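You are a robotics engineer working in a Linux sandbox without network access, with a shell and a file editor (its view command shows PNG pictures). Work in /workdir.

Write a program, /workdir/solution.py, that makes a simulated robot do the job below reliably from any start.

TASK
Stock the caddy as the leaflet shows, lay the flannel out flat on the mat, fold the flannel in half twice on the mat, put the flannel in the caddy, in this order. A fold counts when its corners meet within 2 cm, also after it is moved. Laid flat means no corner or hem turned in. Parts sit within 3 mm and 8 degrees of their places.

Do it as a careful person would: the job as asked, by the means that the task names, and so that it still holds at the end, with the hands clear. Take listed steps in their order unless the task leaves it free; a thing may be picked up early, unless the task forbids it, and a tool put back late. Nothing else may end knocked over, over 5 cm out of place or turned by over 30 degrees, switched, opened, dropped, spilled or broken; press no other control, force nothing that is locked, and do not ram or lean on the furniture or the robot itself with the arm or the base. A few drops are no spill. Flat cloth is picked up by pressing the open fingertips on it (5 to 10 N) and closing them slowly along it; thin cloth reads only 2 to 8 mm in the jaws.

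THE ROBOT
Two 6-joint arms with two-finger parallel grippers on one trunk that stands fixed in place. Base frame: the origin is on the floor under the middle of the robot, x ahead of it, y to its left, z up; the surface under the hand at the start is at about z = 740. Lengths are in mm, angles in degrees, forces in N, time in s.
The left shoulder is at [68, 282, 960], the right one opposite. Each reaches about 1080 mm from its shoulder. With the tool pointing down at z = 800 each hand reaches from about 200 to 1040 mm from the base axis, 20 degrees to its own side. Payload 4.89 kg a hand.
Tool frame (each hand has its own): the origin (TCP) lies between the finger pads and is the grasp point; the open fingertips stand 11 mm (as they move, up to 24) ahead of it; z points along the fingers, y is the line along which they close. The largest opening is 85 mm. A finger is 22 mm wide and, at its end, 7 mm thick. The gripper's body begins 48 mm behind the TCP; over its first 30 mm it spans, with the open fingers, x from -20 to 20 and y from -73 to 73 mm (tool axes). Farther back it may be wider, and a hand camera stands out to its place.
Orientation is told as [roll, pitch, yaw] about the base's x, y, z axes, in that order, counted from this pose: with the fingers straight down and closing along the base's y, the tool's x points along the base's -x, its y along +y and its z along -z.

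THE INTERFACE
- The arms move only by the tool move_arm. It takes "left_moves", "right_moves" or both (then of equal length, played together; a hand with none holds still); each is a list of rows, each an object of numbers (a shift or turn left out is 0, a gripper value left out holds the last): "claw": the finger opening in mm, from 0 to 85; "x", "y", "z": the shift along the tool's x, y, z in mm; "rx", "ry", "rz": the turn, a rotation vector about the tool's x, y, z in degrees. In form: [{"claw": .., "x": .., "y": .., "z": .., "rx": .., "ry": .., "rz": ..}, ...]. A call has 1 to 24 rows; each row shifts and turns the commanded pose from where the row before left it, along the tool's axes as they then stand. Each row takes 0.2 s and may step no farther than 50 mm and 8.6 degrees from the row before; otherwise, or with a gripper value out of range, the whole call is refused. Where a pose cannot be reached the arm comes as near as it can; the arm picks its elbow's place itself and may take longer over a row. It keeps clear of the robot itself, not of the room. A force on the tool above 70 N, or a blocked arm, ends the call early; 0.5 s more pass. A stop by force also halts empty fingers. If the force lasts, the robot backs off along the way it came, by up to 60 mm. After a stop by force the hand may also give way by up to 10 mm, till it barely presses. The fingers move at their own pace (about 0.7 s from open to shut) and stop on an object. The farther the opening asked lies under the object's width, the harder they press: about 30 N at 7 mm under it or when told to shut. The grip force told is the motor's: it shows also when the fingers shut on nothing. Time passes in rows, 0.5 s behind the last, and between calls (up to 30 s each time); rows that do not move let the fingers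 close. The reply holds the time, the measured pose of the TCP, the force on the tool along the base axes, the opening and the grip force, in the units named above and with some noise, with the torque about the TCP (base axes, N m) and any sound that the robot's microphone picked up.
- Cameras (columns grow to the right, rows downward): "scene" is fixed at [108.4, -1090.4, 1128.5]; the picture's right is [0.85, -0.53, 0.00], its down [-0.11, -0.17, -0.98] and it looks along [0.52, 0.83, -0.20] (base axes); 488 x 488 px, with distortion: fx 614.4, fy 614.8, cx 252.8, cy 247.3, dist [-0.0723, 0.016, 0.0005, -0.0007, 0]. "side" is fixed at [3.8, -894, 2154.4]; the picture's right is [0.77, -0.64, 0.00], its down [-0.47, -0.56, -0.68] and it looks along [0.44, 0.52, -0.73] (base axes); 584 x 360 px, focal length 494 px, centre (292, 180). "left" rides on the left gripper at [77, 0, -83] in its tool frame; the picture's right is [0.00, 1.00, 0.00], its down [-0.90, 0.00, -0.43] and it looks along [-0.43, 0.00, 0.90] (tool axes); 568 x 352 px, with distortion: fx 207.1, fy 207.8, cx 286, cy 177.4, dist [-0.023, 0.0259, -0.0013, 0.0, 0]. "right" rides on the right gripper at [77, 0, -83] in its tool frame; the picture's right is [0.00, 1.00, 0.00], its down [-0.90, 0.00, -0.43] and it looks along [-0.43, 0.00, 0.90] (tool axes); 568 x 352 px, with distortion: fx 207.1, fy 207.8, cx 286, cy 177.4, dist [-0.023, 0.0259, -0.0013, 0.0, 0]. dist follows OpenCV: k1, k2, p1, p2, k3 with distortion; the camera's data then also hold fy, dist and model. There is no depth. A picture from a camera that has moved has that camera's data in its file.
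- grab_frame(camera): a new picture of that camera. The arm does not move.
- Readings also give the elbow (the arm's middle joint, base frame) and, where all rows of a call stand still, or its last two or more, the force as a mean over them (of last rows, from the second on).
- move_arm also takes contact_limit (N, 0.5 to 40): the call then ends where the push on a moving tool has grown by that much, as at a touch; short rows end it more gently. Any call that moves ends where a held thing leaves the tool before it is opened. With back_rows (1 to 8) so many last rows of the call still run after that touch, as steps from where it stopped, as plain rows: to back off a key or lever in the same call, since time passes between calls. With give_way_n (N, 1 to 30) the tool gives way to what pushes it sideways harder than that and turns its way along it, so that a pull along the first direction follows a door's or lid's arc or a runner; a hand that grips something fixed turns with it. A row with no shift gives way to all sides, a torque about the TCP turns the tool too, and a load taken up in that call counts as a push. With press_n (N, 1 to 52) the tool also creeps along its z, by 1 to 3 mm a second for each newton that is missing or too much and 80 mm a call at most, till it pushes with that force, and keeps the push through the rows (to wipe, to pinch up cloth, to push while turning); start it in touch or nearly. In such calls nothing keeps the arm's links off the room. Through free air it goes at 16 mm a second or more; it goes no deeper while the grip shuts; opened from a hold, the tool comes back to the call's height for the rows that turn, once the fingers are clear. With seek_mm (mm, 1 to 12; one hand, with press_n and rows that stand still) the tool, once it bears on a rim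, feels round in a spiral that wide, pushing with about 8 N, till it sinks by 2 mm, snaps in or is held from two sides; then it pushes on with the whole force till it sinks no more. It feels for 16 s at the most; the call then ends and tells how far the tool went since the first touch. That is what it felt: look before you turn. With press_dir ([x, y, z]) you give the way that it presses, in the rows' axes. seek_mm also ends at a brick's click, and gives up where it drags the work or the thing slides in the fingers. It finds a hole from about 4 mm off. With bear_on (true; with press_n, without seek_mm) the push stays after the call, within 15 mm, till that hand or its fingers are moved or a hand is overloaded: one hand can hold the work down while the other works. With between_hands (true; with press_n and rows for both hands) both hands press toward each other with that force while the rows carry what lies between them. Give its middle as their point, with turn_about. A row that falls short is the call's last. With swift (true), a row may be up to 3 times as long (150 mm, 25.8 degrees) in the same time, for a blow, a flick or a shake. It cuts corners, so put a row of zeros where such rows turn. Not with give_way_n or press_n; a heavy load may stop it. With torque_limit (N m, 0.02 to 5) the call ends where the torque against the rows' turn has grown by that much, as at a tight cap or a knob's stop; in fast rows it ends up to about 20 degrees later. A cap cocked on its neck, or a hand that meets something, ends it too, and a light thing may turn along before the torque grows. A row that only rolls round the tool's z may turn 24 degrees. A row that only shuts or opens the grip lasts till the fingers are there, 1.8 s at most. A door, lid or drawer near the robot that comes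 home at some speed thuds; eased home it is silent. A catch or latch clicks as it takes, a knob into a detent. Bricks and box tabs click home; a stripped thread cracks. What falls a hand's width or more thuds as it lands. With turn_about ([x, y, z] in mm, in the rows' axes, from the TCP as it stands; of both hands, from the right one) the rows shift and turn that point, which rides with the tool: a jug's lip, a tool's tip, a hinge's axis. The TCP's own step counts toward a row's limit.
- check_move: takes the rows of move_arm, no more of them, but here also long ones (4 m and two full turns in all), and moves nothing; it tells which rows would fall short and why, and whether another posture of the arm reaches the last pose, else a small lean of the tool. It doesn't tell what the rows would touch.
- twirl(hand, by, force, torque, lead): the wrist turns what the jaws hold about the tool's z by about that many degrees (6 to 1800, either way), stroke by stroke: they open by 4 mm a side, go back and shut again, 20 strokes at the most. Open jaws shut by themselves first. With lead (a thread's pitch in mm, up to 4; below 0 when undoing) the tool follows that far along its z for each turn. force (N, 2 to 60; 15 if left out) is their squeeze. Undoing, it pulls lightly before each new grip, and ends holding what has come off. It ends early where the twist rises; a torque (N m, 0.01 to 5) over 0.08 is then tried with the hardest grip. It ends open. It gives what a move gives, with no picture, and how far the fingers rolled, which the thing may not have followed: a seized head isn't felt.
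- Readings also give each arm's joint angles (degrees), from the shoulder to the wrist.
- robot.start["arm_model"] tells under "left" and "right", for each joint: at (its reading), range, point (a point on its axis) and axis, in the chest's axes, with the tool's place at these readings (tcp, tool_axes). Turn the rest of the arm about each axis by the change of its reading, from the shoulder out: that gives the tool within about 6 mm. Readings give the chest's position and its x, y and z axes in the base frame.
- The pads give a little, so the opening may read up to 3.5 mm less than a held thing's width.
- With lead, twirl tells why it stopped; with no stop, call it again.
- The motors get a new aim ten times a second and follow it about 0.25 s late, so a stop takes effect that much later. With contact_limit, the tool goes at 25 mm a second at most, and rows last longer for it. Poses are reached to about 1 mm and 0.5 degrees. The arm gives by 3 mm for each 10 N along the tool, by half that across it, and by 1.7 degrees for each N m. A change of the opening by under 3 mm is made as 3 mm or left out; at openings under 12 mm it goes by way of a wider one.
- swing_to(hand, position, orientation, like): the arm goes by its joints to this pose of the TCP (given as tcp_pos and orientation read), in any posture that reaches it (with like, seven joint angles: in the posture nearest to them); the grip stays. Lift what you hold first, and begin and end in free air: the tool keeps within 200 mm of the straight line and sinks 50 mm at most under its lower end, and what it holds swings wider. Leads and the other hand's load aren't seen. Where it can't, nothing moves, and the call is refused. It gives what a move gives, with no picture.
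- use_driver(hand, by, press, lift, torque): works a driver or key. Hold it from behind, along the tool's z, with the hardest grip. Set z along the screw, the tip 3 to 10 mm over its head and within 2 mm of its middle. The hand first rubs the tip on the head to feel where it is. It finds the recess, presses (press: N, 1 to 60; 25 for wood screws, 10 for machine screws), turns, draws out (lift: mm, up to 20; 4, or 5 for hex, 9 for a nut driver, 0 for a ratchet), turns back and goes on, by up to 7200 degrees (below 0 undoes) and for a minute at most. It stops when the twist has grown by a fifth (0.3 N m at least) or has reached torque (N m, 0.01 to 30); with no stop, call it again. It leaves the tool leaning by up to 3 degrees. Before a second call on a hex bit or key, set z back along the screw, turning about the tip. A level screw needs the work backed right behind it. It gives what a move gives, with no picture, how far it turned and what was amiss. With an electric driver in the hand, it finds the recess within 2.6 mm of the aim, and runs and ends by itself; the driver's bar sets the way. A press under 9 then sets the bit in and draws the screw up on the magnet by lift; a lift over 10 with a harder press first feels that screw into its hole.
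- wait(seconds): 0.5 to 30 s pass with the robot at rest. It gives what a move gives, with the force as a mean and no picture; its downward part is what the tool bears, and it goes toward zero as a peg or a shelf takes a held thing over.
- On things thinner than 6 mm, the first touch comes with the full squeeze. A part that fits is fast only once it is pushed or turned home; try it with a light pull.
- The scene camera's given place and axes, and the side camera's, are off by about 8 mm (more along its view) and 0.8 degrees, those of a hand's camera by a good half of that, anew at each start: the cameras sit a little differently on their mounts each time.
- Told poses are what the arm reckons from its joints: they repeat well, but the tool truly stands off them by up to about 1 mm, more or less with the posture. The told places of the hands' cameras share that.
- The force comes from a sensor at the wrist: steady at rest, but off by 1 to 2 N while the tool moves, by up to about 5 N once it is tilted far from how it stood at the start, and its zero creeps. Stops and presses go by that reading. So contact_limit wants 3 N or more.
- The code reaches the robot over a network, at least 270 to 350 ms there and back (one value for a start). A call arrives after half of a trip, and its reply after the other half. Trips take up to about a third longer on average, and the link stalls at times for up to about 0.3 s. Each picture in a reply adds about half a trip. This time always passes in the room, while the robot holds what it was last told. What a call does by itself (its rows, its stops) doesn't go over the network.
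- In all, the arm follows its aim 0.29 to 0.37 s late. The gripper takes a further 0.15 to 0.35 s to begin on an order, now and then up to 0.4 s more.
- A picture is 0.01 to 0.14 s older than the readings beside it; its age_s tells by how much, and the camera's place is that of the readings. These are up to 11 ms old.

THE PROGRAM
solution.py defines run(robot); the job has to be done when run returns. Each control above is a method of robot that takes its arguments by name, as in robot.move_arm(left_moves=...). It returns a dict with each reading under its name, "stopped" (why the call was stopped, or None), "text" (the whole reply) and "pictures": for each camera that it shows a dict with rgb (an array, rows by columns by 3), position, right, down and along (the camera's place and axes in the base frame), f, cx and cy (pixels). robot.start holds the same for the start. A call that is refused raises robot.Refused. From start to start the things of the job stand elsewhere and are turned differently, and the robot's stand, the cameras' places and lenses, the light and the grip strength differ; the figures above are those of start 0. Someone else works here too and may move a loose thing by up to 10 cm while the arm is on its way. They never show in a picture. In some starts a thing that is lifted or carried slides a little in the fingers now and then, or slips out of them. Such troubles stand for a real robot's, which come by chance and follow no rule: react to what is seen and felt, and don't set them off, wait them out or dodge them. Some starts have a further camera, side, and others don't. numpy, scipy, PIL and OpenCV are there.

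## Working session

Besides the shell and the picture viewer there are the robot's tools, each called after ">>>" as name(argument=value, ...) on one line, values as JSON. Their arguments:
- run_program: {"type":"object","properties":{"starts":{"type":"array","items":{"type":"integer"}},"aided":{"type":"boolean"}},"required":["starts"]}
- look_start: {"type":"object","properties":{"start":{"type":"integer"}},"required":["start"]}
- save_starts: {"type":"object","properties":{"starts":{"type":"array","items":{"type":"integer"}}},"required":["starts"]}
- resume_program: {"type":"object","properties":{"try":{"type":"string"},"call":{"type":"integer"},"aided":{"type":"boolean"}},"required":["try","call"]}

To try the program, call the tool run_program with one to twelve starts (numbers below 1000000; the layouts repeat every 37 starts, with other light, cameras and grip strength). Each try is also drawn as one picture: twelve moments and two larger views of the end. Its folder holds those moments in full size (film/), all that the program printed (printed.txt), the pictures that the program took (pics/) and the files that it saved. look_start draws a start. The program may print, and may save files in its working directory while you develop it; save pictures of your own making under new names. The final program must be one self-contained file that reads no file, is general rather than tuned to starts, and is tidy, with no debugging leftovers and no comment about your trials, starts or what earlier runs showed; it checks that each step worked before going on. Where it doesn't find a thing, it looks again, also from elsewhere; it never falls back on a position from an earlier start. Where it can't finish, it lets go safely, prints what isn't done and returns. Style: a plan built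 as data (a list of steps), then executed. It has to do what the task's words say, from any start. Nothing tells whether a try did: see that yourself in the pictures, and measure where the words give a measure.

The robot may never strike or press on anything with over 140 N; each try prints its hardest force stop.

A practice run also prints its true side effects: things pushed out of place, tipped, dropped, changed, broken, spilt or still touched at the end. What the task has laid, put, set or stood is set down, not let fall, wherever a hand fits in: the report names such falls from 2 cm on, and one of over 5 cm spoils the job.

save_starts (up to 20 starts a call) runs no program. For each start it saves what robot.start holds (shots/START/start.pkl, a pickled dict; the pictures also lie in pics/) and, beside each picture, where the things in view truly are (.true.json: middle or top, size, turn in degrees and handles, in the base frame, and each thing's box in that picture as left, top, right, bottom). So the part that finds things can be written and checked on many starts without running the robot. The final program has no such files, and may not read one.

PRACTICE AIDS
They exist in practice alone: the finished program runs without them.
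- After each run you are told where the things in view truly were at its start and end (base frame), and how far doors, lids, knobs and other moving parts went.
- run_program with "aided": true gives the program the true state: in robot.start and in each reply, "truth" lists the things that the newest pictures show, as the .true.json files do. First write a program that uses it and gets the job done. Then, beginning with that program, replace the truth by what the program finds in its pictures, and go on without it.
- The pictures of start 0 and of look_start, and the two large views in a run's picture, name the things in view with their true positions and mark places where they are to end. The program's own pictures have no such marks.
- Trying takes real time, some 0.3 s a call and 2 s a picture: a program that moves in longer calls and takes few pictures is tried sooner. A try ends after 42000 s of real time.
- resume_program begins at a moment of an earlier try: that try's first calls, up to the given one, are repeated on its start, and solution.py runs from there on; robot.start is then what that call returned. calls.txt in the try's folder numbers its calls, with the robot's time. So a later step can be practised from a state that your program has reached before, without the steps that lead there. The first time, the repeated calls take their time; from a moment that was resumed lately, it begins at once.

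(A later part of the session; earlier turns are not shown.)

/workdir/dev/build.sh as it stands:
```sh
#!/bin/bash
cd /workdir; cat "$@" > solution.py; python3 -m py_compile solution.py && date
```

```bash
cd /workdir; ls src dev | head -150; wc -l src/*.py; cat dev/full.sh
```

```text
dev:
a_core_old.txt
base0.py
build.sh
c_see_old.py
c_see_v1.txt
c_see_v2.txt
c_see_v3.txt
c_see_v4.txt
cam.py
chain.py
chain2.py
e1.py
e2.py
e3.py
e4.py
e5.py
e53.py
e53b.py
e6.py
ed.py
exp1.py
exp10.py
exp11.py
exp12.py
exp13.py
exp14.py
exp15.py
exp16.py
exp17.py
exp18.py
exp19.py
exp2.py
exp20.py
exp3.py
exp4.py
exp5.py
exp6.py
exp7.py
exp8.py
exp9.py
f_fold_saddle.py
f_fold_v1.txt
f_fold_v10.txt
f_fold_v11.txt
f_fold_v12.txt
f_fold_v13.txt
f_fold_v14.txt
f_fold_v15.txt
f_fold_v2.txt
f_fold_v3.txt
f_fold_v4.txt
f_fold_v5.txt
f_fold_v6old.txt
f_fold_v7.txt
f_fold_v8.txt
f_fold_v9.txt
full.sh
hp.py
lc.sh
lg.sh
lib.py
lo.py
log.txt
lp.py
ls.py
lw.py
mock.py
mont.py
mounts.pkl
ov.py
ovs.py
pk.py
pm.py
pq.py
pz.py
sh.py
sol_050.txt
sol_052.txt
sol_053.txt
states.py
t1.py
t10.py
t11.py
t12.py
t13.py
t14.py
t15.py
t16.py
t17.py
t18.py
t2.py
t20.py
t21.py
t22.py
t23.py
t24.py
t25.py
t26.py
t27.py
t28.py
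t29.py
t3.py
t30.py
t31.py
t32.py
t33.py
t34.py
t35.py
t36.py
t37.py
t38.py
t39.py
t4.py
t40.py
t41.py
t42.py
t43.py
t44.py
t45.py
t46.py
t47.py
t48.py
t49.py
t5.py
t50.py
t51.py
t52.py
t53.py
t54.py
t55.py
t56.py
t57.py
t58.py
t59.py
t6.py
t60.py
t61.py
t62.py
t63.py
t7.py
t70.py
t71.py
t72.py
t73.py
t8.py
t9.py
tv.py
xb.sh
xc.py
  343 src/a_core.py
  151 src/b_fit.py
  115 src/c_see.py
  304 src/d_bench.py
  339 src/e_stock.py
  562 src/f_fold.py
   61 src/g_plan.py
 1875 total
#!/bin/bash
/workdir/dev/build.sh src/a_core.py src/b_fit.py src/d_bench.py src/c_see.py src/e_stock.py src/f_fold.py src/g_plan.py
```

```bash
cd /workdir; cat src/f_fold.py
```

```text
# ---------------------------------------------------------------- handling the flannel

FINGERTIPS = tip_ahead(0.0)
PINCH_FORCE, WIPE_FORCE, IRON_FORCE, WIPE_OPENING, STIFFNESS = 5.0, 5.5, 8.0, 14.0, 0.75
SHUTTING = np.array([1, 1, 1, 0.6, 0.3, 0, 0])
UPRIGHT = np.zeros((2, 2))
CLEAR = pose((600, -120, 950), 20)
MIDDLE = np.array(MAT_SIZE) / 2
BRINK, OVERHANG, CREASE_OVERHANG, MARGIN = -25.5, 22.0, 25.0, 36.0
APPROACH = ((50, 130, 25), (12, 75, 44), (0, 45, 50), (0, 0, 50))
SCOOP = ((15, -13, 85), (15, -13, 52), (11.5, -9.5, 40), (7.5, -6.5, 28), (4, -3, 16), (0, 0, 0))
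SCOOP_CREASE = ((15, -12, 85), (20, -4, 64), (15, 2, 52), (11.5, 4, 40), (7.5, 2, 28), (4, 0, 16), (0, -1.5, 0))


class Pinch(NamedTuple):
    """A way to take the flannel: how far from its edge, with which opening, and how far the fingers lean toward the cloth."""
    bite: float
    opening: float
    lean: float = 0.0

    def deeper(self, by):
        return Pinch(self.bite + by, self.opening + by, self.lean)


CORNER_PINCH = Pinch(14.0, 40.0)


class Hands:
    """What the hands do with cloth. Points are given in the mat's frame, which lies at its near right corner."""

    def __init__(self, rig, bench):
        self.rig, self.bench = rig, bench
        self.reversed = dict.fromkeys(HANDS, 0.0)
        self.grips = {}
        self.corners = None

    @property
    def mat(self):
        return level_frame(self.bench.mat, MAT_TOP) @ frame(at_height(-MIDDLE, 0))

    def reaching(self, hand, point, yaw, ahead=0.0, lean=(0.0, 0.0), toward=None):
        return leant_to_reach(hand, carried(self.mat, point), yaw + self.bench.mat[2], ahead, lean, toward)

    def fingertips(self, hand):
        q = self.rig.aim[hand]
        return carried(np.linalg.inv(self.mat), q[:3] + FINGERTIPS * tool_axes(q)[:, 2])

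    def span(self):
        return norm(self.fingertips("left") - self.fingertips("right"))

    def along(self):
        return bearing(self.fingertips("left") - self.fingertips("right"))

    def holds(self, hand):
        return 0.45 < self.rig.opening(hand) < 20

    def go(self, paths, **options):
        """Move the hands, and make sure that they get there."""
        stopped = self.rig.move(paths, **options)
        if stopped:
            log("SHORT", stopped)  #D
            raise Mishap

    def carry(self, paths, **options):
        """Move the hands, and make sure that they still hold the flannel."""
        self.go(paths, **options)
        if not all(map(self.holds, paths)):
            log("LOST")  #D
            raise Mishap

    def outline(self, hand, spot, half):
        return outline_in(self.rig.look(hand), self.mat, spot, half)

    def overview(self, hands=HANDS):
        """The flannel's outline, seen from high above the mat; of the hands only these move."""
        goals = {"left": self.reaching("left", (140, 180, 360), 0.0), "right": CLEAR}
        self.go({hand: [at_least(self.rig.aim[hand], 880), goals[hand]] for hand in hands}, claw={"left": 85})
        log("OVERVIEW")  #D
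        return self.outline("left", MIDDLE, 460)

    def over(self, hand, tip, pinch, yaw, rise):
        """The pose in which the open fingertips stand so far above the cloth, in front of the tip."""
        point = at_height(tip.inside(pinch.bite), 4 + rise)
        toward = tip.inward + 180 * (heading(tip.inward) @ (carried(self.mat, point) - shoulder(hand))[:2] < 0)
        q = self.reaching(hand, point, yaw + wrap(tip.inward - yaw, 180), tip_ahead(pinch.opening), pinch.lean * heading(tip.inward), toward)
        return shifted(q, PAD_WIDTH / 2 * np.sin(np.radians(norm(q[3:5]))) * UP)

    def has_room(self, hand, tip, yaw):
        """Whether the hand can pinch this tip without touching the caddy or what stands in it."""
        q = self.over(hand, tip, CORNER_PINCH, yaw, 0)
        points = carried(frame(q[:3], tool_axes(q)), hand_points(CORNER_PINCH.opening, 10))
        return all(np.maximum(block.gap(points), points[:, 2] - block.top).min() > 5 for block in self.bench.caddy_blocks() + self.bench.part_blocks(None))

    def take(self, holds):
        """Look closely at each hand's tip and pinch it up; a hold is a tip, a pinch and about the hand's yaw."""
        rig = self.rig

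        def lookout(hand, tip, pinch, yaw, rise=75.0):
            return self.over(hand, tip, pinch._replace(lean=pinch.lean * (hand == "right")), yaw, rise)

        self.go({hand: [at_least(rig.aim[hand], 880), lookout(hand, *hold, 130), lookout(hand, *hold)] for hand, hold in holds.items()},
                claw={hand: pinch.opening for hand, (_, pinch, _) in holds.items()})
        tips = {hand: tip.refound(self.outline(hand, tip.point, 90)) for hand, (tip, _, _) in holds.items()}
        for hand, (_, pinch, yaw) in holds.items():
            tip = tips[hand]
            while not self.pinch_up(hand, tip, pinch, yaw):
                pinch = pinch.deeper(4.0)
                if pinch.bite > CORNER_PINCH.bite + 8:
                    raise Mishap
                self.go({hand: [lookout(hand, tip, pinch, yaw)]}, claw={hand: pinch.opening})
                tip = tip.refound(self.outline(hand, tip.point, 90))

    def pinch_up(self, hand, tip, pinch, yaw):
        """Press the open fingertips on the cloth at this tip and close them slowly; tells whether they hold it."""
        rig = self.rig
        if not self.has_room(hand, tip, yaw):
            raise Mishap
        log("PINCH", hand, tip.point, tip.inward, norm(self.over(hand, tip, pinch, yaw, 0)[3:5]))  #D
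        self.go({hand: [self.over(hand, tip, pinch, yaw, rise) for rise in (45, 15, 0)]})
        rig.grip({hand: pinch.opening * SHUTTING}, press_n=PINCH_FORCE, press_dir=downward(rig.aim[hand]))
        rig.move({hand: [shifted(rig.aim[hand], 4 * UP)]})
        log("HOLDS", hand, rig.opening(hand))  #D
        self.reversed[hand] = 180.0 * (abs(wrap(tip.inward - rig.aim[hand][5])) > 90)
        return self.holds(hand) and rig.opening(hand) > 1.35

    def press_on(self, spots):
        """Press each hand's fingertips on the cloth at its spot [x, y, yaw]."""
        self.go({hand: [self.reaching(hand, at_height(spot, rise), spot[2], FINGERTIPS) for rise in (107, 27, 6)] for hand, spot in spots.items()},
                claw=dict.fromkeys(spots, WIPE_OPENING))
        self.rig.grip(dict.fromkeys(spots, [WIPE_OPENING] * 4), press_n=WIPE_FORCE)

    def slide(self, ways):
        """Drag the cloth along under the pressing fingertips, and lift them off it."""
        self.go({hand: [shifted(self.rig.aim[hand], self.mat[:3, :2] @ way)] * 2 for hand, way in ways.items()}, step=8, press_n=WIPE_FORCE)
        self.go({hand: [shifted(self.rig.aim[hand], 18 * UP)] * 3 for hand in ways}, claw=dict.fromkeys(ways, 32))

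    def iron(self, hand, corners, k, level=0.0):
        """Press one of these corners down with the shut fingertips, which takes the curl out of it."""
        rig, tip = self.rig, Tip(corners[k], bearing(corners.mean(axis=0) - corners[k]))

        def at(depth, rise):
            return self.reaching(hand, at_height(tip.inside(depth), level + rise), wrap(tip.inward, 180), FINGERTIPS)

        self.go({hand: [at_least(rig.aim[hand], 850), at(32, 80), at(32, 24)]}, claw={hand: 0})
        self.go({hand: [at(12, 7)]}, step=12)
        rig.grip({hand: [0] * 4}, press_n=IRON_FORCE, press_dir=downward(rig.aim[hand]))
        self.go({hand: [shifted(rig.aim[hand], 50 * UP)]}, step=25)

    def let_go(self, hands):
        """Press the pinched corners on the ground and open the fingers on them, which draws the pinch out again."""
        rig = self.rig
        rig.grip({hand: [0, 0, 0, 0, 18, 18, 32, 32, 42, 42, 50] for hand in hands}, press_n=4.0, press_dir=downward(rig.aim[hands[0]]))
        rig.move({hand: [shifted(rig.aim[hand], 70 * UP)] for hand in hands}, step=35)

    def park(self, hand):
        """Open the hand and take it aside; the left arm gives way where the arms would meet."""
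        rig = self.rig
        rig.grip({hand: [50]})
        for _ in range(3):
            if not rig.move({hand: [at_least(rig.aim[hand], 900), PARKED[hand]]}):
                return
            rig.move({"left": [shifted(rig.aim["left"], (0, 60, 30))]})

    def put_down(self):
        """Bring the flannel down on the mat, if a hand still holds it, and open the hands."""
        rig = self.rig
        hand = next(filter(self.holds, HANDS), None)
        for other in HANDS[::-1]:
            if other != hand:
                self.park(other)
        if hand:
            rig.move({hand: [at_least(rig.aim[hand], 950)] + [self.held(hand, station, 45) for station in ((190, 190, 420), (90, 90, 25))]})
            rig.grip({hand: [50]})

    def fetch(self, outline):
        """Bring the flannel back to the middle of the mat, from the caddy or from the table's edge."""
        tips = [Tip(point, 90.0) for point in (outline[::15] + outline.mean(axis=0)) / 2 if point[0] > 10]
        tip = next((tip for tip in sorted(tips, key=lambda tip: norm(tip.point - MIDDLE)) if self.has_room("left", tip, 0.0)), None)
        if tip is None:
            raise Failed("the flannel lies where no hand can pinch it")
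        log("FETCH", tip)  #D
        self.park("right")
        self.go({"left": [self.over("left", tip, CORNER_PINCH, 0.0, 150)]}, claw={"left": CORNER_PINCH.opening})
        self.pinch_up("left", tip, CORNER_PINCH, 0.0)
        self.put_down()

    def held(self, hand, point, inward, lean=(0.0, 0.0)):
        """The pose in which the hand holds its tip at this point, with the cloth toward inward."""
        return self.reaching(hand, point, wrap(inward - self.reversed[hand]), FINGERTIPS, lean)

    def holding(self, point, along, span, leans=UPRIGHT):
        """The poses in which the hands hold a line that runs from this point."""
        end = point + at_height(span * heading(along), 0)
        return {"left": self.held("left", end, along + 180, leans[0]), "right": self.held("right", point, along, leans[1])}

    def follow(self, stations, **options):
        self.carry(paths_of(stations), **options)

    def stretch(self, poses, span, most, pull=3.0):
        """Widen the span until the cloth between the hands is taut; poses(span) tells where the hands are."""
        rig, pulls = self.rig, []
        for span in np.arange(span, max(span + 1, most), 7.0):
            self.follow([poses(span)] * 3)
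            pulls.append((rig.force("right") - rig.force("left"))[:2] @ heading(self.along()) / 2)
            if pulls[-1] - min(pulls) > 0.7 * pull:
                break
        log("STRETCH", span, np.round(np.array(pulls) - min(pulls), 1).tolist())  #D
        return span - max(pulls[-1] - min(pulls) - pull, 0) / STIFFNESS

    def hem_at(self, place, ahead, rise, pitch, wider=0.0):
        """The poses in which the fingertips hold a hem, with its middle so far ahead of this place [x, y, yaw].

        At a pitch of 0 the fingers point down, at 90 ahead; they are pitched otherwise where an arm needs that to reach."""
        for extra in sorted(range(-20, 21, 2), key=abs) + [0]:
            hem = self.mat @ level_frame(place) @ frame((ahead, 0, rise), turn_matrix("y", -pitch - extra))
            poses = {hand: pose_of(hem @ frame((0, SIDE[hand] * wider / 2, 0)) @ grip) for hand, grip in self.grips.items()}
            if all(Posture(hand, q).spare > 4 for hand, q in poses.items()):
                break
        return poses

    def hem_path(self, place, stations):
        return paths_of([self.hem_at(place, *station) for station in stations])

    def near_ends(self, ends):
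        """Where the near hem, which lies about between this right and left end, truly has its ends.

        It is seen at a slant, so that what droops over the table's edge counts with its length."""
        x, y = ends.mean(axis=0)
        goals = {"left": self.reaching("left", (max(x, BRINK - OVERHANG) - 57, y, 127), 0.0, lean=(12.0, 0.0)), "right": CLEAR}
        self.go({hand: [at_least(self.rig.aim[hand], 850), goals[hand]] for hand in HANDS}, claw={"left": 85})
        ends = ends_of(self.outline("left", (x, y), 230)) + (2, 0)
        log("ENDS", *ends)  #D
        return ends

    def overhang(self, ends):
        """Drag the near hem until it stands out over the table's edge; returns its right and left end."""
        hands = HANDS[::-1]
        for behind, inset in ((52, 32), (56, 32), (64, 45), (48, 58)):
            misses, slack = BRINK - OVERHANG - ends[:, 0], np.clip(CLOTH - norm(ends[1] - ends[0]), 0, 16)
            if np.abs(misses).max() < 6:
                break
            ways = misses + 4 * (misses > 4) + 8 * (misses < -85)
            spots = {hand: (max(x + behind, 40 if way > 0 else 12), y - SIDE[hand] * inset, -45 * SIDE[hand]) for hand, (x, y), way in zip(hands, ends, ways)}
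            self.press_on(spots)
            self.slide({hand: (max(way, -8 - spots[hand][0]), SIDE[hand] * slack / 2) for hand, way in zip(hands, ways)})
            ends = self.near_ends(ends + np.outer(misses, (1, 0)))
        return ends

    def choose_grips(self, span, ways):
        """Settle how the hands are to hold a hem, so far apart: how far each one's fingers point to the left, and its yaw."""
        self.grips = {}
        for hand, (toe, yaw) in zip(HANDS, ways):
            slant = PAD_WIDTH / 2 * np.sin(np.radians(toe))
            tips = (0, SIDE[hand] * span / 2 + slant, abs(slant))
            self.grips[hand] = frame(tips, turn_matrix("x", toe) @ turn_matrix("z", yaw) @ TOOL_DOWN) @ frame(-FINGERTIPS * UP)
            self.reversed[hand] = -yaw

    def take_by_faces(self, ends, ways, layers=1):
        """Take the near hem by its faces, close to its right and left end, where it stands out over the table's edge.

        Returns the place of the grip, the hem's length, and how far the right and the left hand bite."""
        for inset in (20, 32, 24):
            ends = self.near_ends(ends)
            if layers == 1:
                ends = self.overhang(ends)
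            place, width = np.array([BRINK - 1.5, ends[:, 1].mean(), 0.0]), norm(ends[1] - ends[0])
            self.choose_grips(width - 2 * inset, ways)
            self.go(self.hem_path(place, APPROACH), claw=dict.fromkeys(HANDS, 85))
            for ahead, rise, opening in SCOOP_CREASE if layers == 4 else SCOOP:
                self.go(self.hem_path(place, [(ahead, rise + 2 * (layers - 1), 50)]), claw=dict.fromkeys(HANDS, opening))
            self.rig.grip(dict.fromkeys(HANDS, [0, 0]))
            log("HOLDS faces", self.rig.opening("left"), self.rig.opening("right"), place[0] - ends[::-1, 0])  #D
            for hand in HANDS: self.rig.look(hand)  #D
            if all(1.0 < self.rig.opening(hand) < 8 + 4 * layers for hand in HANDS):
                self.carry(self.hem_path(place, [(10, 40, 50)]))
                return place, width, place[0] - ends[:, 0]
            self.rig.grip(dict.fromkeys(HANDS, [85]))
            self.go(self.hem_path(place, APPROACH[-2::-1]))
< truncated lines 281-287 >
...romkeys(HANDS, [12 + 3 * layers]))
        self.go(self.hem_path(place, [(ahead + way, rise, pitch), (ahead + way, rise + 40, pitch), (ahead, 125, np.clip(pitch, -15, 25))]), step=20)


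def paths_of(stations):
    return {hand: [poses[hand] for poses in stations] for hand in stations[0]}


def leans_of(poses):
    return np.array([poses[hand][3:5] for hand in HANDS])


def line_between(right, left):
    """The place [x, y, yaw] midway between these points, facing so that they lie on its right and left."""
    return at_height((right + left) / 2, bearing(left - right) - 90)


# ---------------------------------------------------------------- spreading the flannel

FLING = ((106, 317), (-19, 307), (86, 307), (206, 287), (236, 307), (216, 267), (216, 137), (161, 47), (76, 28), (34, 16))


class Spreader(Hands):
    """Lays the flannel out flat; it keeps count of its flings, and of what it has tried since it last smoothed the flannel."""

    def __init__(self, rig, bench):
        super().__init__(rig, bench)
        self.tried, self.flings = [], 0

    def draw_out(self, tip):
        """Lift the flannel by this tip and draw it across the mat; returns the tip that trails behind."""
        def on_diagonal(ahead, rise):
            return self.held("left", (ahead, ahead + 12, rise), 225)

        self.take({"left": (tip, CORNER_PINCH, 0.0)})
        path = [shifted(self.rig.aim["left"], 150 * UP), on_diagonal(80, 435)] + [on_diagonal(30, 435)] * 4
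        self.carry({"left": path + [on_diagonal(65, 385), on_diagonal(232, 170), on_diagonal(327, 25)]}, step=38)
        self.go({"right": [self.reaching("right", (40, 60, 200), 45.0)]}, claw={"right": 50})
        log("TAILPIC")  #D
        outline = self.outline("right", (100, 120), 190)
        return tip_at(outline, extreme(outline, 225))

    def take_diagonal(self, tip):
        """Get the flannel by two opposite corners."""
        for least in (390, 385, 375, 365, 340):
            tip = self.draw_out(tip)
            length = norm(tip.point - self.fingertips("left")[:2])
            log("TAIL", tip.point, tip.inward, length)  #D
            if length > least and tip.point[0] > max(-35, tip.point[1] - 135) and self.has_room("right", tip, 45.0):
                return self.take({"right": (tip, CORNER_PINCH, 45.0)})
            self.rig.grip({"left": [50]})
            self.go({"left": [shifted(self.rig.aim["left"], 80 * UP)], "right": [CLEAR]})
        raise Mishap

    def open_up(self, outline):
        """Get the heaped flannel by two neighbouring corners and smooth it: lay it as a triangle, and take the left hand to the apex."""
        tips = [tip_at(outline, extreme(outline, angle)) for angle in (233, 180, 135, 45)]
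        tips = [tip for tip in tips if tip.point.min() > -20 and self.has_room("left", tip, 0.0)]
        if not tips:
            return self.fetch(outline)
        self.take_diagonal(tips[(self.tried.count(self.open_up) - 1) % len(tips)])
        span = self.span() - 10
        leans = leans_of(self.holding((260, 30, 290), 90, span + 20))

        def poses(span, ahead=260.0, rise=290.0):
            return self.holding((ahead, 30, rise), 90, span, min(1.0, rise / 250) * leans)

        self.follow([poses(span, 90, 150), poses(span)], step=35)
        span = self.stretch(poses, span, min(span + 70, 430), 1.5)
        log("LAY triangle", span)  #D
        self.follow([poses(span, 260, 255), poses(span, 150, 130), poses(span, 50, 40), poses(span, 15, 12)], step=35)
        self.let_go(["left"])
        outline = self.overview(["left"])
        apex = tip_at(outline, extreme(outline, 0))
        way = 70 * heading(bearing(apex.point - self.fingertips("right")[:2]) - 96)
        self.press_on({"left": at_height(apex.inside(34), 0.0)})
        self.slide({"left": way})
        outline = self.overview(["left"])
        self.take({"left": (tip_at(outline, extreme(outline, -15)), CORNER_PINCH, 0.0)})
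        log("SPAN", self.span())  #D
        if not 170 < self.span() < 320:
            raise Mishap
        self.draw_over_edge()

    def smooth(self, outline):
        """Take the open flannel by its near corners and smooth it."""
        right, _, _, left = corners_of(outline)
        along = bearing(left - right)
        self.take({"right": (Tip(right, along - 45), CORNER_PINCH, 45.0), "left": (Tip(left, along - 135), CORNER_PINCH, -45.0)})
        self.draw_over_edge()

    def draw_over_edge(self):
        """Hang the held hem before the table and draw the flannel up over the edge, which smooths out its other end."""
        span, turn = self.span() - 10, 90 - self.along()

        def poses(span, ahead=-50.0, rise=335.0, share=0.0):
            lean = np.array([[8.0, 0.0], [30.0, 22.0]]) * min(1.0, rise / 150)
            return self.holding((ahead, MARGIN + 12, rise), 90 - share * turn, span, lean)

        self.follow([poses(span, 35, 150, 1.0), poses(span, 35, 300, 0.7), poses(span, 10, 335, 0.35), poses(span)], step=35)
        span = self.stretch(poses, span, 310)
        log("LAY edge", span)  #D
        self.follow([poses(span, *station) for station in ((-80, 335), (-80, 170), (200, 200), (235, 150), (235, 20))], step=30)
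        self.rig.grip(dict.fromkeys(HANDS, [30]))
        self.go({hand: [shifted(self.rig.aim[hand], (-10, -10, 70))] for hand in HANDS})
        self.tried.clear()

    def fling(self, outline):
        """Lift the near hem, pull it taut, fling the flannel out over the mat and draw it back."""
        self.take_by_faces(ends_of(outline), ((15.0, -90.0), (40.0, -90.0)))
        place = np.array([0.0, MARGIN + CLOTH / 2, 0.0])

        def poses(wider, ahead=136.0, rise=317.0):
            return self.hem_at(place, ahead, rise, 40.0, wider)

        self.follow([poses(-3, 26, 147), poses(-3)], step=35)
        wider = self.stretch(poses, -3, 30, 1.5)
        log("LAY fling", wider)  #D
        self.follow([poses(wider, 186)] * 4)
        self.follow([poses(wider, *station) for station in FLING], step=149, turn=25, swift=True)
        self.release_hem(place, (*FLING[-1], 40.0), -28.0)
        self.flings += 1

    def iron_corners(self, outline):
        """Press down the corners that show whole; one that curls under would only be creased."""
        self.park("right")
        for k in np.flatnonzero(misfit(outline, self.corners)[:, 0] < 6):
            log("IRON", k)  #D
            self.iron("left", self.corners, k)

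    def lies_flat(self, outline):
        """Whether the flannel lies square, with no corner or hem turned in."""
        if coverage(outline) < 0.9:
            return False
        self.corners, play = square_of(outline), 9.7 + 1.5 * (self.iron_corners in self.tried) + 2.5 * (self.flings > 4)
        sides, strays = sides_of(self.corners), misfit(outline, self.corners)
        log("FLAT?", coverage(outline), sides, strays[:, 5:-4].max(), strays[:, 0])  #D
        return sides.min() > CLOTH - 7 and sides.max() < CLOTH + 16 and strays.max() < play

    def ways_for(self, outline):
        """The ways to go on with a flannel that has this outline, best first."""
        corners = corners_of(outline)
        hem, bow = sides_of(corners)[3], misfit(outline, corners)[3].max()
        log("HEM", hem, coverage(outline), bow)  #D
        opened = 265 < hem < 335 and coverage(outline) > 0.4
        straight = hem > 285 and bow < 14 and corners[0, 1] > -12
        pinchable = corners[[0, 3], 0].min() > -15 and self.has_room("right", Tip(corners[0], 45.0), 45.0)
        return [self.fling] * int(opened and straight) + [self.smooth] * int(opened and pinchable)

    def spread(self):
        """Open, smooth, fling and iron the flannel, whichever its outline calls for and has not just been tried, until it lies flat."""
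        self.tried, self.flings = [], 0
        self.put_down()
        for _ in range(30):
            try:
                outline = self.overview()
                flat = self.lies_flat(outline)
                if flat and self.iron_corners in self.tried:
                    return
                if self.rig.reading["t"] > LIMIT: raise Failed("LIMIT")  #D
                ways = [self.iron_corners] if flat else self.ways_for(outline)
                self.tried.append(next((way for way in ways if way not in self.tried), self.open_up))
                self.tried[-1](outline)
            except Mishap:
                where()  #D
                self.put_down()
        raise Failed("the flannel would not lie flat")


# ---------------------------------------------------------------- folding the flannel

LAY_HALF = ((63, 318, 0),) * 4 + ((63, 297, 0), (42, 279, -3), (-33, 258, -10), (-141, 224, -22), (-191, 190, -30), (-198, 155, -30))
DRAW_HALF = ((-135, 130, 30), (-165, 180, 20), (-191, 190, 10), (-198, 155, 10))
DRAW_PACKET = ((-70, 55, -10), (-35, 32, -10), (56, 22, -8))


class Folder(Spreader):
    """Folds the flannel and puts it away."""

    def lower_hem(self, place, width):
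        """Bring the held hem over the one that lies about at this place; returns that one's right and left end, and whether they lie out."""
        self.carry(self.hem_path(place, [(-61, 64, -20)]), step=25)
        tips = {hand: Tip(placed((0, SIDE[hand] * width / 2), place), place[2] - SIDE[hand] * 135) for hand in HANDS[::-1]}
        outlines = {hand: self.outline(hand, tip.point, 110) for hand, tip in tips.items()}
        ends = np.array([tip.squared(outlines[hand]) for hand, tip in tips.items()])
        log("LOWER", *ends, [norm(outlines[hand] - end).min().round(1) for hand, end in zip(tips, ends)])  #D
        return ends, all(norm(outlines[hand] - end).min() < 13 for hand, end in zip(tips, ends))

    def lay_on(self, ends, bites, layers):
        """Lay the held hem on the one that has these ends."""
        goal = line_between(*ends - np.outer(bites, heading(line_between(*ends)[2]))) - (0, LAYER * (layers - 1), 0)
        stations = (-35, 36, -25), (0, 13 + 3 * layers, -27)
        self.carry(self.hem_path(goal, stations), step=15)
        self.release_hem(goal, stations[-1], 20, layers)

    def check_folds(self, outline, length, width):
        """Make sure that the flannel lies as a neat oblong of this size."""
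        self.corners = square_of(outline)
        misses, strays = sides_of(self.corners) - (length, width, length, width), misfit(outline, self.corners)
        log("FOLDED", sides_of(self.corners), strays.max(axis=1), self.corners.round().tolist())  #D
        if misses.min() < -12 or misses.max() > 18 or strays.max() > 16:
            raise Mishap

    def draw_near(self):
        """Drag the flat flannel by its near corners to the table's edge, so that they do not turn under; returns where they are."""
        ends = dict(zip(HANDS[::-1], self.corners[[0, 3]]))
        self.press_on({hand: (max(x + 16, 4), y - SIDE[hand] * 16, -45 * SIDE[hand]) for hand, (x, y) in ends.items()})
        self.slide({hand: (-10 - max(x + 16, 4), SIDE[hand]) for hand, (x, _) in ends.items()})
        return np.array([(BRINK, y) for _, y in ends.values()])

    def fold_once(self):
        """Lift the flannel by its near hem, turn it a quarter, and lay it double, with one end over the table's edge."""
        start, width, bites = self.take_by_faces(self.draw_near(), ((26.0, 90.0), (35.0, 90.0)))
        top, place = np.array([70.0, start[1], 0.0]), np.array([BRINK - OVERHANG + 7 + width / 2, 55.0, -90.0])
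        self.follow([self.hem_at(start, 55, 157, 40), self.hem_at(top, 0, 318, 20)]
                    + [self.hem_at(top + share * (place - top), 60 * share, 318, 20 * (1 - share)) for share in (0.25, 0.5, 0.75, 1.0)], step=30)
        for play in (6, 6, 9, 12):
            self.carry(self.hem_path(place, LAY_HALF), step=25)
            ends, whole = self.lower_hem(place, width)
            miss = BRINK - OVERHANG - ends[0, 0]
            if whole and abs(miss) < play:
                self.lay_on(ends, bites, 1)
                return self.check_folds(self.overview(), CLOTH, CLOTH / 2)
            self.carry(self.hem_path(place, [(-28, 183, -10)]))
            place[0] += 0.85 * miss
        raise Mishap

    def fold_again(self):
        """Draw the doubled flannel back by its near end and lay that on the far end, so that the crease stands out over the table's edge."""
        start, width, bites = self.take_by_faces(self.corners[[0, 3]], ((-22.0, 90.0), (30.0, 90.0)), 2)
        hem = np.array([BRINK - CREASE_OVERHANG + CLOTH / 2, start[1], 0.0])
        place = hem.copy()
        for _ in range(4):
            self.carry(self.hem_path(place, DRAW_HALF), step=25)
            ends, _ = self.lower_hem(hem, width)
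            miss = ends[:, 0].mean() - hem[0]
            if miss < 6:
                self.lay_on(ends, bites, 2)
                self.check_folds(self.overview(), CLOTH / 2, CLOTH / 2)
                self.iron("left", self.corners, 1, 2 * LAYER)
                self.rig.look("left")  #D
                return
            place[0] -= miss
        raise Mishap

    def draw_in(self, place):
        """Hang the held packet before the table and draw it up over the edge to this place, so that its free end trails behind."""
        before = min(BRINK - 40 - place[0], -160)
        self.carry(self.hem_path(place, ((before, 180, 10), (before, 58, 0))), step=25)
        self.rig.look("scene")  #D
        self.carry(self.hem_path(place, DRAW_PACKET + DRAW_PACKET[-1:] * 5), step=15)

    def stow(self):
        """Take the folded flannel by its crease, draw it wholly on to the mat to settle it, and then into the caddy's tray."""
        start = self.take_by_faces(self.corners[[0, 3]], ((0.0, -90.0), (35.0, -90.0)), 4)[0]
        rest, tray = np.array([98.0, 110.0, 0.0]), self.bench.in_caddy(TRAY_MIDDLE)
        tray = at_height(carried(np.linalg.inv(self.mat), at_height(tray, MAT_TOP)), tray[2] - self.bench.mat[2])
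        self.carry(self.hem_path(start, ((40, 100, 40), (50, 170, 25))), step=25)
        self.draw_in(rest)
        for hand in HANDS: self.rig.look(hand)  #D
        self.carry(self.hem_path(rest, ((25, 100, -5), (-25, 180, 10))), step=25)
        self.draw_in(tray)
        self.release_hem(tray, DRAW_PACKET[-1], 5, 4)
        self.check_tray(tray)
        self.iron("right", np.array([placed(corner, tray) for corner in self.corners]), 0, TRAY_FLOOR - MAT_TOP + 2 * LAYER)
        self.check_tray(tray)

    def check_tray(self, tray):
        """Make sure that the flannel lies as a neat square within the walls of the tray."""
        goals = {"left": PARKED["left"], "right": self.reaching("right", at_height(tray[:2] + (40, 0), 200), 0.0)}
        self.go({hand: [at_least(self.rig.aim[hand], 880), goals[hand]] for hand in HANDS}, claw={"right": 85})
        log("STOWED")  #D
        outline = outline_in(self.rig.look("right"), self.mat @ level_frame(tray, 10.0), (0, 0), 160, 1)
        self.check_folds(outline, CLOTH / 2, CLOTH / 2)
        if np.abs(outline).max() > 112:
            raise Mishap
```

```bash
cd /workdir; cat dev/exp20.py; cat src/g_plan.py
```

```text
CREASE_OVERHANG = 20.0
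STACK_PINCH = Pinch(18.0, 70.0, -15.0)


def pinch_stack(self, hand, tip, pinch, force=5.0):
    rig = self.rig
    self.go({hand: [at_least(rig.aim[hand], 880), self.over(hand, tip, pinch, 0.0, 130), self.over(hand, tip, pinch, 0.0, 75)]}, claw={hand: pinch.opening})
    tip = tip._replace(point=tip.squared(self.outline(hand, tip.point, 90)))
    log("STACK", tip)
    self.go({hand: [self.over(hand, tip, pinch, 0.0, rise) for rise in (45, 15, -2)]})
    rig.grip({hand: pinch.opening * np.array([1, 1, 1, 0.8, 0.6, 0.4, 0.2, 0, 0, 0])}, press_n=force, press_dir=downward(rig.aim[hand]))
    log("HOLDS", hand, rig.opening(hand))
    self.reversed[hand] = 180.0 * (abs(wrap(tip.inward - rig.aim[hand][5])) > 90)
    rig.look(hand)
    rig.look("scene")
    return tip


def stow(self):
    rig, hand = self.rig, "left"
    tray = self.bench.in_caddy(TRAY_MIDDLE)
    tray = at_height(carried(np.linalg.inv(self.mat), at_height(tray, MAT_TOP)), tray[2] - self.bench.mat[2])
    watch = self.reaching("right", (0, -110, 120), 50.0, lean=(20, 26))
    self.go({"right": [at_least(rig.aim["right"], 900), watch]}, claw={"right": 85})
    tip = pinch_stack(self, hand, Tip(self.corners[1], bearing(self.corners[3] - self.corners[1])), STACK_PINCH)
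    rig.look("right")
    for depth, rise in ((25, 50), (60, 140), (90, 230)):
        self.carry({hand: [self.held(hand, at_height(tip.inside(depth), rise), 135, 25 * heading(-45))]}, step=25)
        log("HOLDS", rig.opening(hand))
        rig.look("right")
    rig.look("scene")

    def at(s, rise):
        return self.held(hand, at_height(tray[:2] + s * heading(-45), rise), 135, 15 * heading(-45))

    self.go({"right": [self.reaching("right", (-50, -320, 110), 40.0, lean=(26, 22))]})
    self.go({hand: [at(-135, 240)]})
    for stations in (((-135, 215), (-120, 190), (-70, 160)), ((10, 92),), ((60, 44), (92, 12))):
        self.carry({hand: [at(*station) for station in stations]}, step=20)
        rig.look("right")
    rig.grip({hand: [55]})
    self.go({hand: [shifted(rig.aim[hand], 80 * UP)]}, step=25)
    rig.look(hand)
    rig.look("right")
    self.check_tray(tray)
    self.iron("right", np.array([placed(corner, tray) for corner in self.corners]), 1, TRAY_FLOOR - MAT_TOP + 2 * LAYER)
    self.check_tray(tray)


def run(robot):
    rig, bench = Rig(robot), Bench()
    folder = Folder(rig, bench)
    try:
        known(robot, rig, bench, 8)
        folder.corners = square_of(folder.overview())
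        folder.fold_again()
        log("STEP put")
        rig.look("left")
        stow(folder)
    except (Mishap, Failed, robot.Refused):
        where()
        log(__import__("sys").exc_info()[1])
        rig.look("scene")
    finally:
        pickle.dump(_PICS, open("pics.pkl", "wb"))


# ---------------------------------------------------------------- the job

ROUNDS = 4


class Step(NamedTuple):
    """What a step is for, the action that does and checks it, and the step to go back to if it goes wrong."""
    text: str
    action: Callable
    back_to: str = ""


def plan_for(stocker, folder):
    spread = "lay the flannel out flat"
    return [Step("find the mat, the caddy and the parts", stocker.survey),
            *[Step(f"seat {name}", partial(stocker.try_to_stock, index)) for index, name in enumerate(SEAT_NAMES)],
            Step("seat the parts that had to wait", stocker.stock_the_rest),
            Step(spread, folder.spread),
            Step("fold the flannel in half", folder.fold_once, spread),
            Step("fold the flannel in half again", folder.fold_again, spread),
            Step("see where the caddy stands", stocker.revisit),
            Step("put the flannel in the caddy", folder.stow, spread),
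            Step("take the hands clear", partial(let_go_safely, stocker.rig))]


def let_go_safely(rig):
    """Set down whatever a hand still holds, open the hands and take them out of the way."""
    for hand in HANDS:
        if rig.reading[hand + "_grasp_force"] > 5 and rig.opening(hand) > 0.45:
            rig.move({hand: [shifted(rig.aim[hand], (TABLE + 20 - rig.aim[hand][2]) * UP)]}, contact_limit=5.0)
            rig.grip({hand: [min(rig.opening(hand) + 12, 85)]})
    rig.move({hand: [at_least(rig.aim[hand], 930), PARKED[hand]] for hand in HANDS})


def run(robot):
    rig, bench = Rig(robot), Bench()
    folder = Folder(rig, bench)
    plan = plan_for(Stocker(rig, bench), folder)
    texts, index, rounds = [step.text for step in plan], 0, 1
    try:
        while index < len(plan):
            try:
                log("STEP", texts[index], rig.reading["t"])  #D
                plan[index].action()
                index += 1
            except Mishap:
                where()  #D
                rig.look("scene")  #D
                rounds += 1
                if rounds > ROUNDS or not plan[index].back_to:
                    folder.put_down()
                    raise Failed("it went wrong at every try") from None
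                index = texts.index(plan[index].back_to)
    except (Failed, robot.Refused) as error:
        print(f"Stopped: {error}. Not done: {'; '.join(texts[index:-1])}.")
        log("FAILED", error)  #D
        let_go_safely(rig)
    finally:  #D
        pickle.dump(_PICS, open("pics.pkl", "wb"))  #D
```

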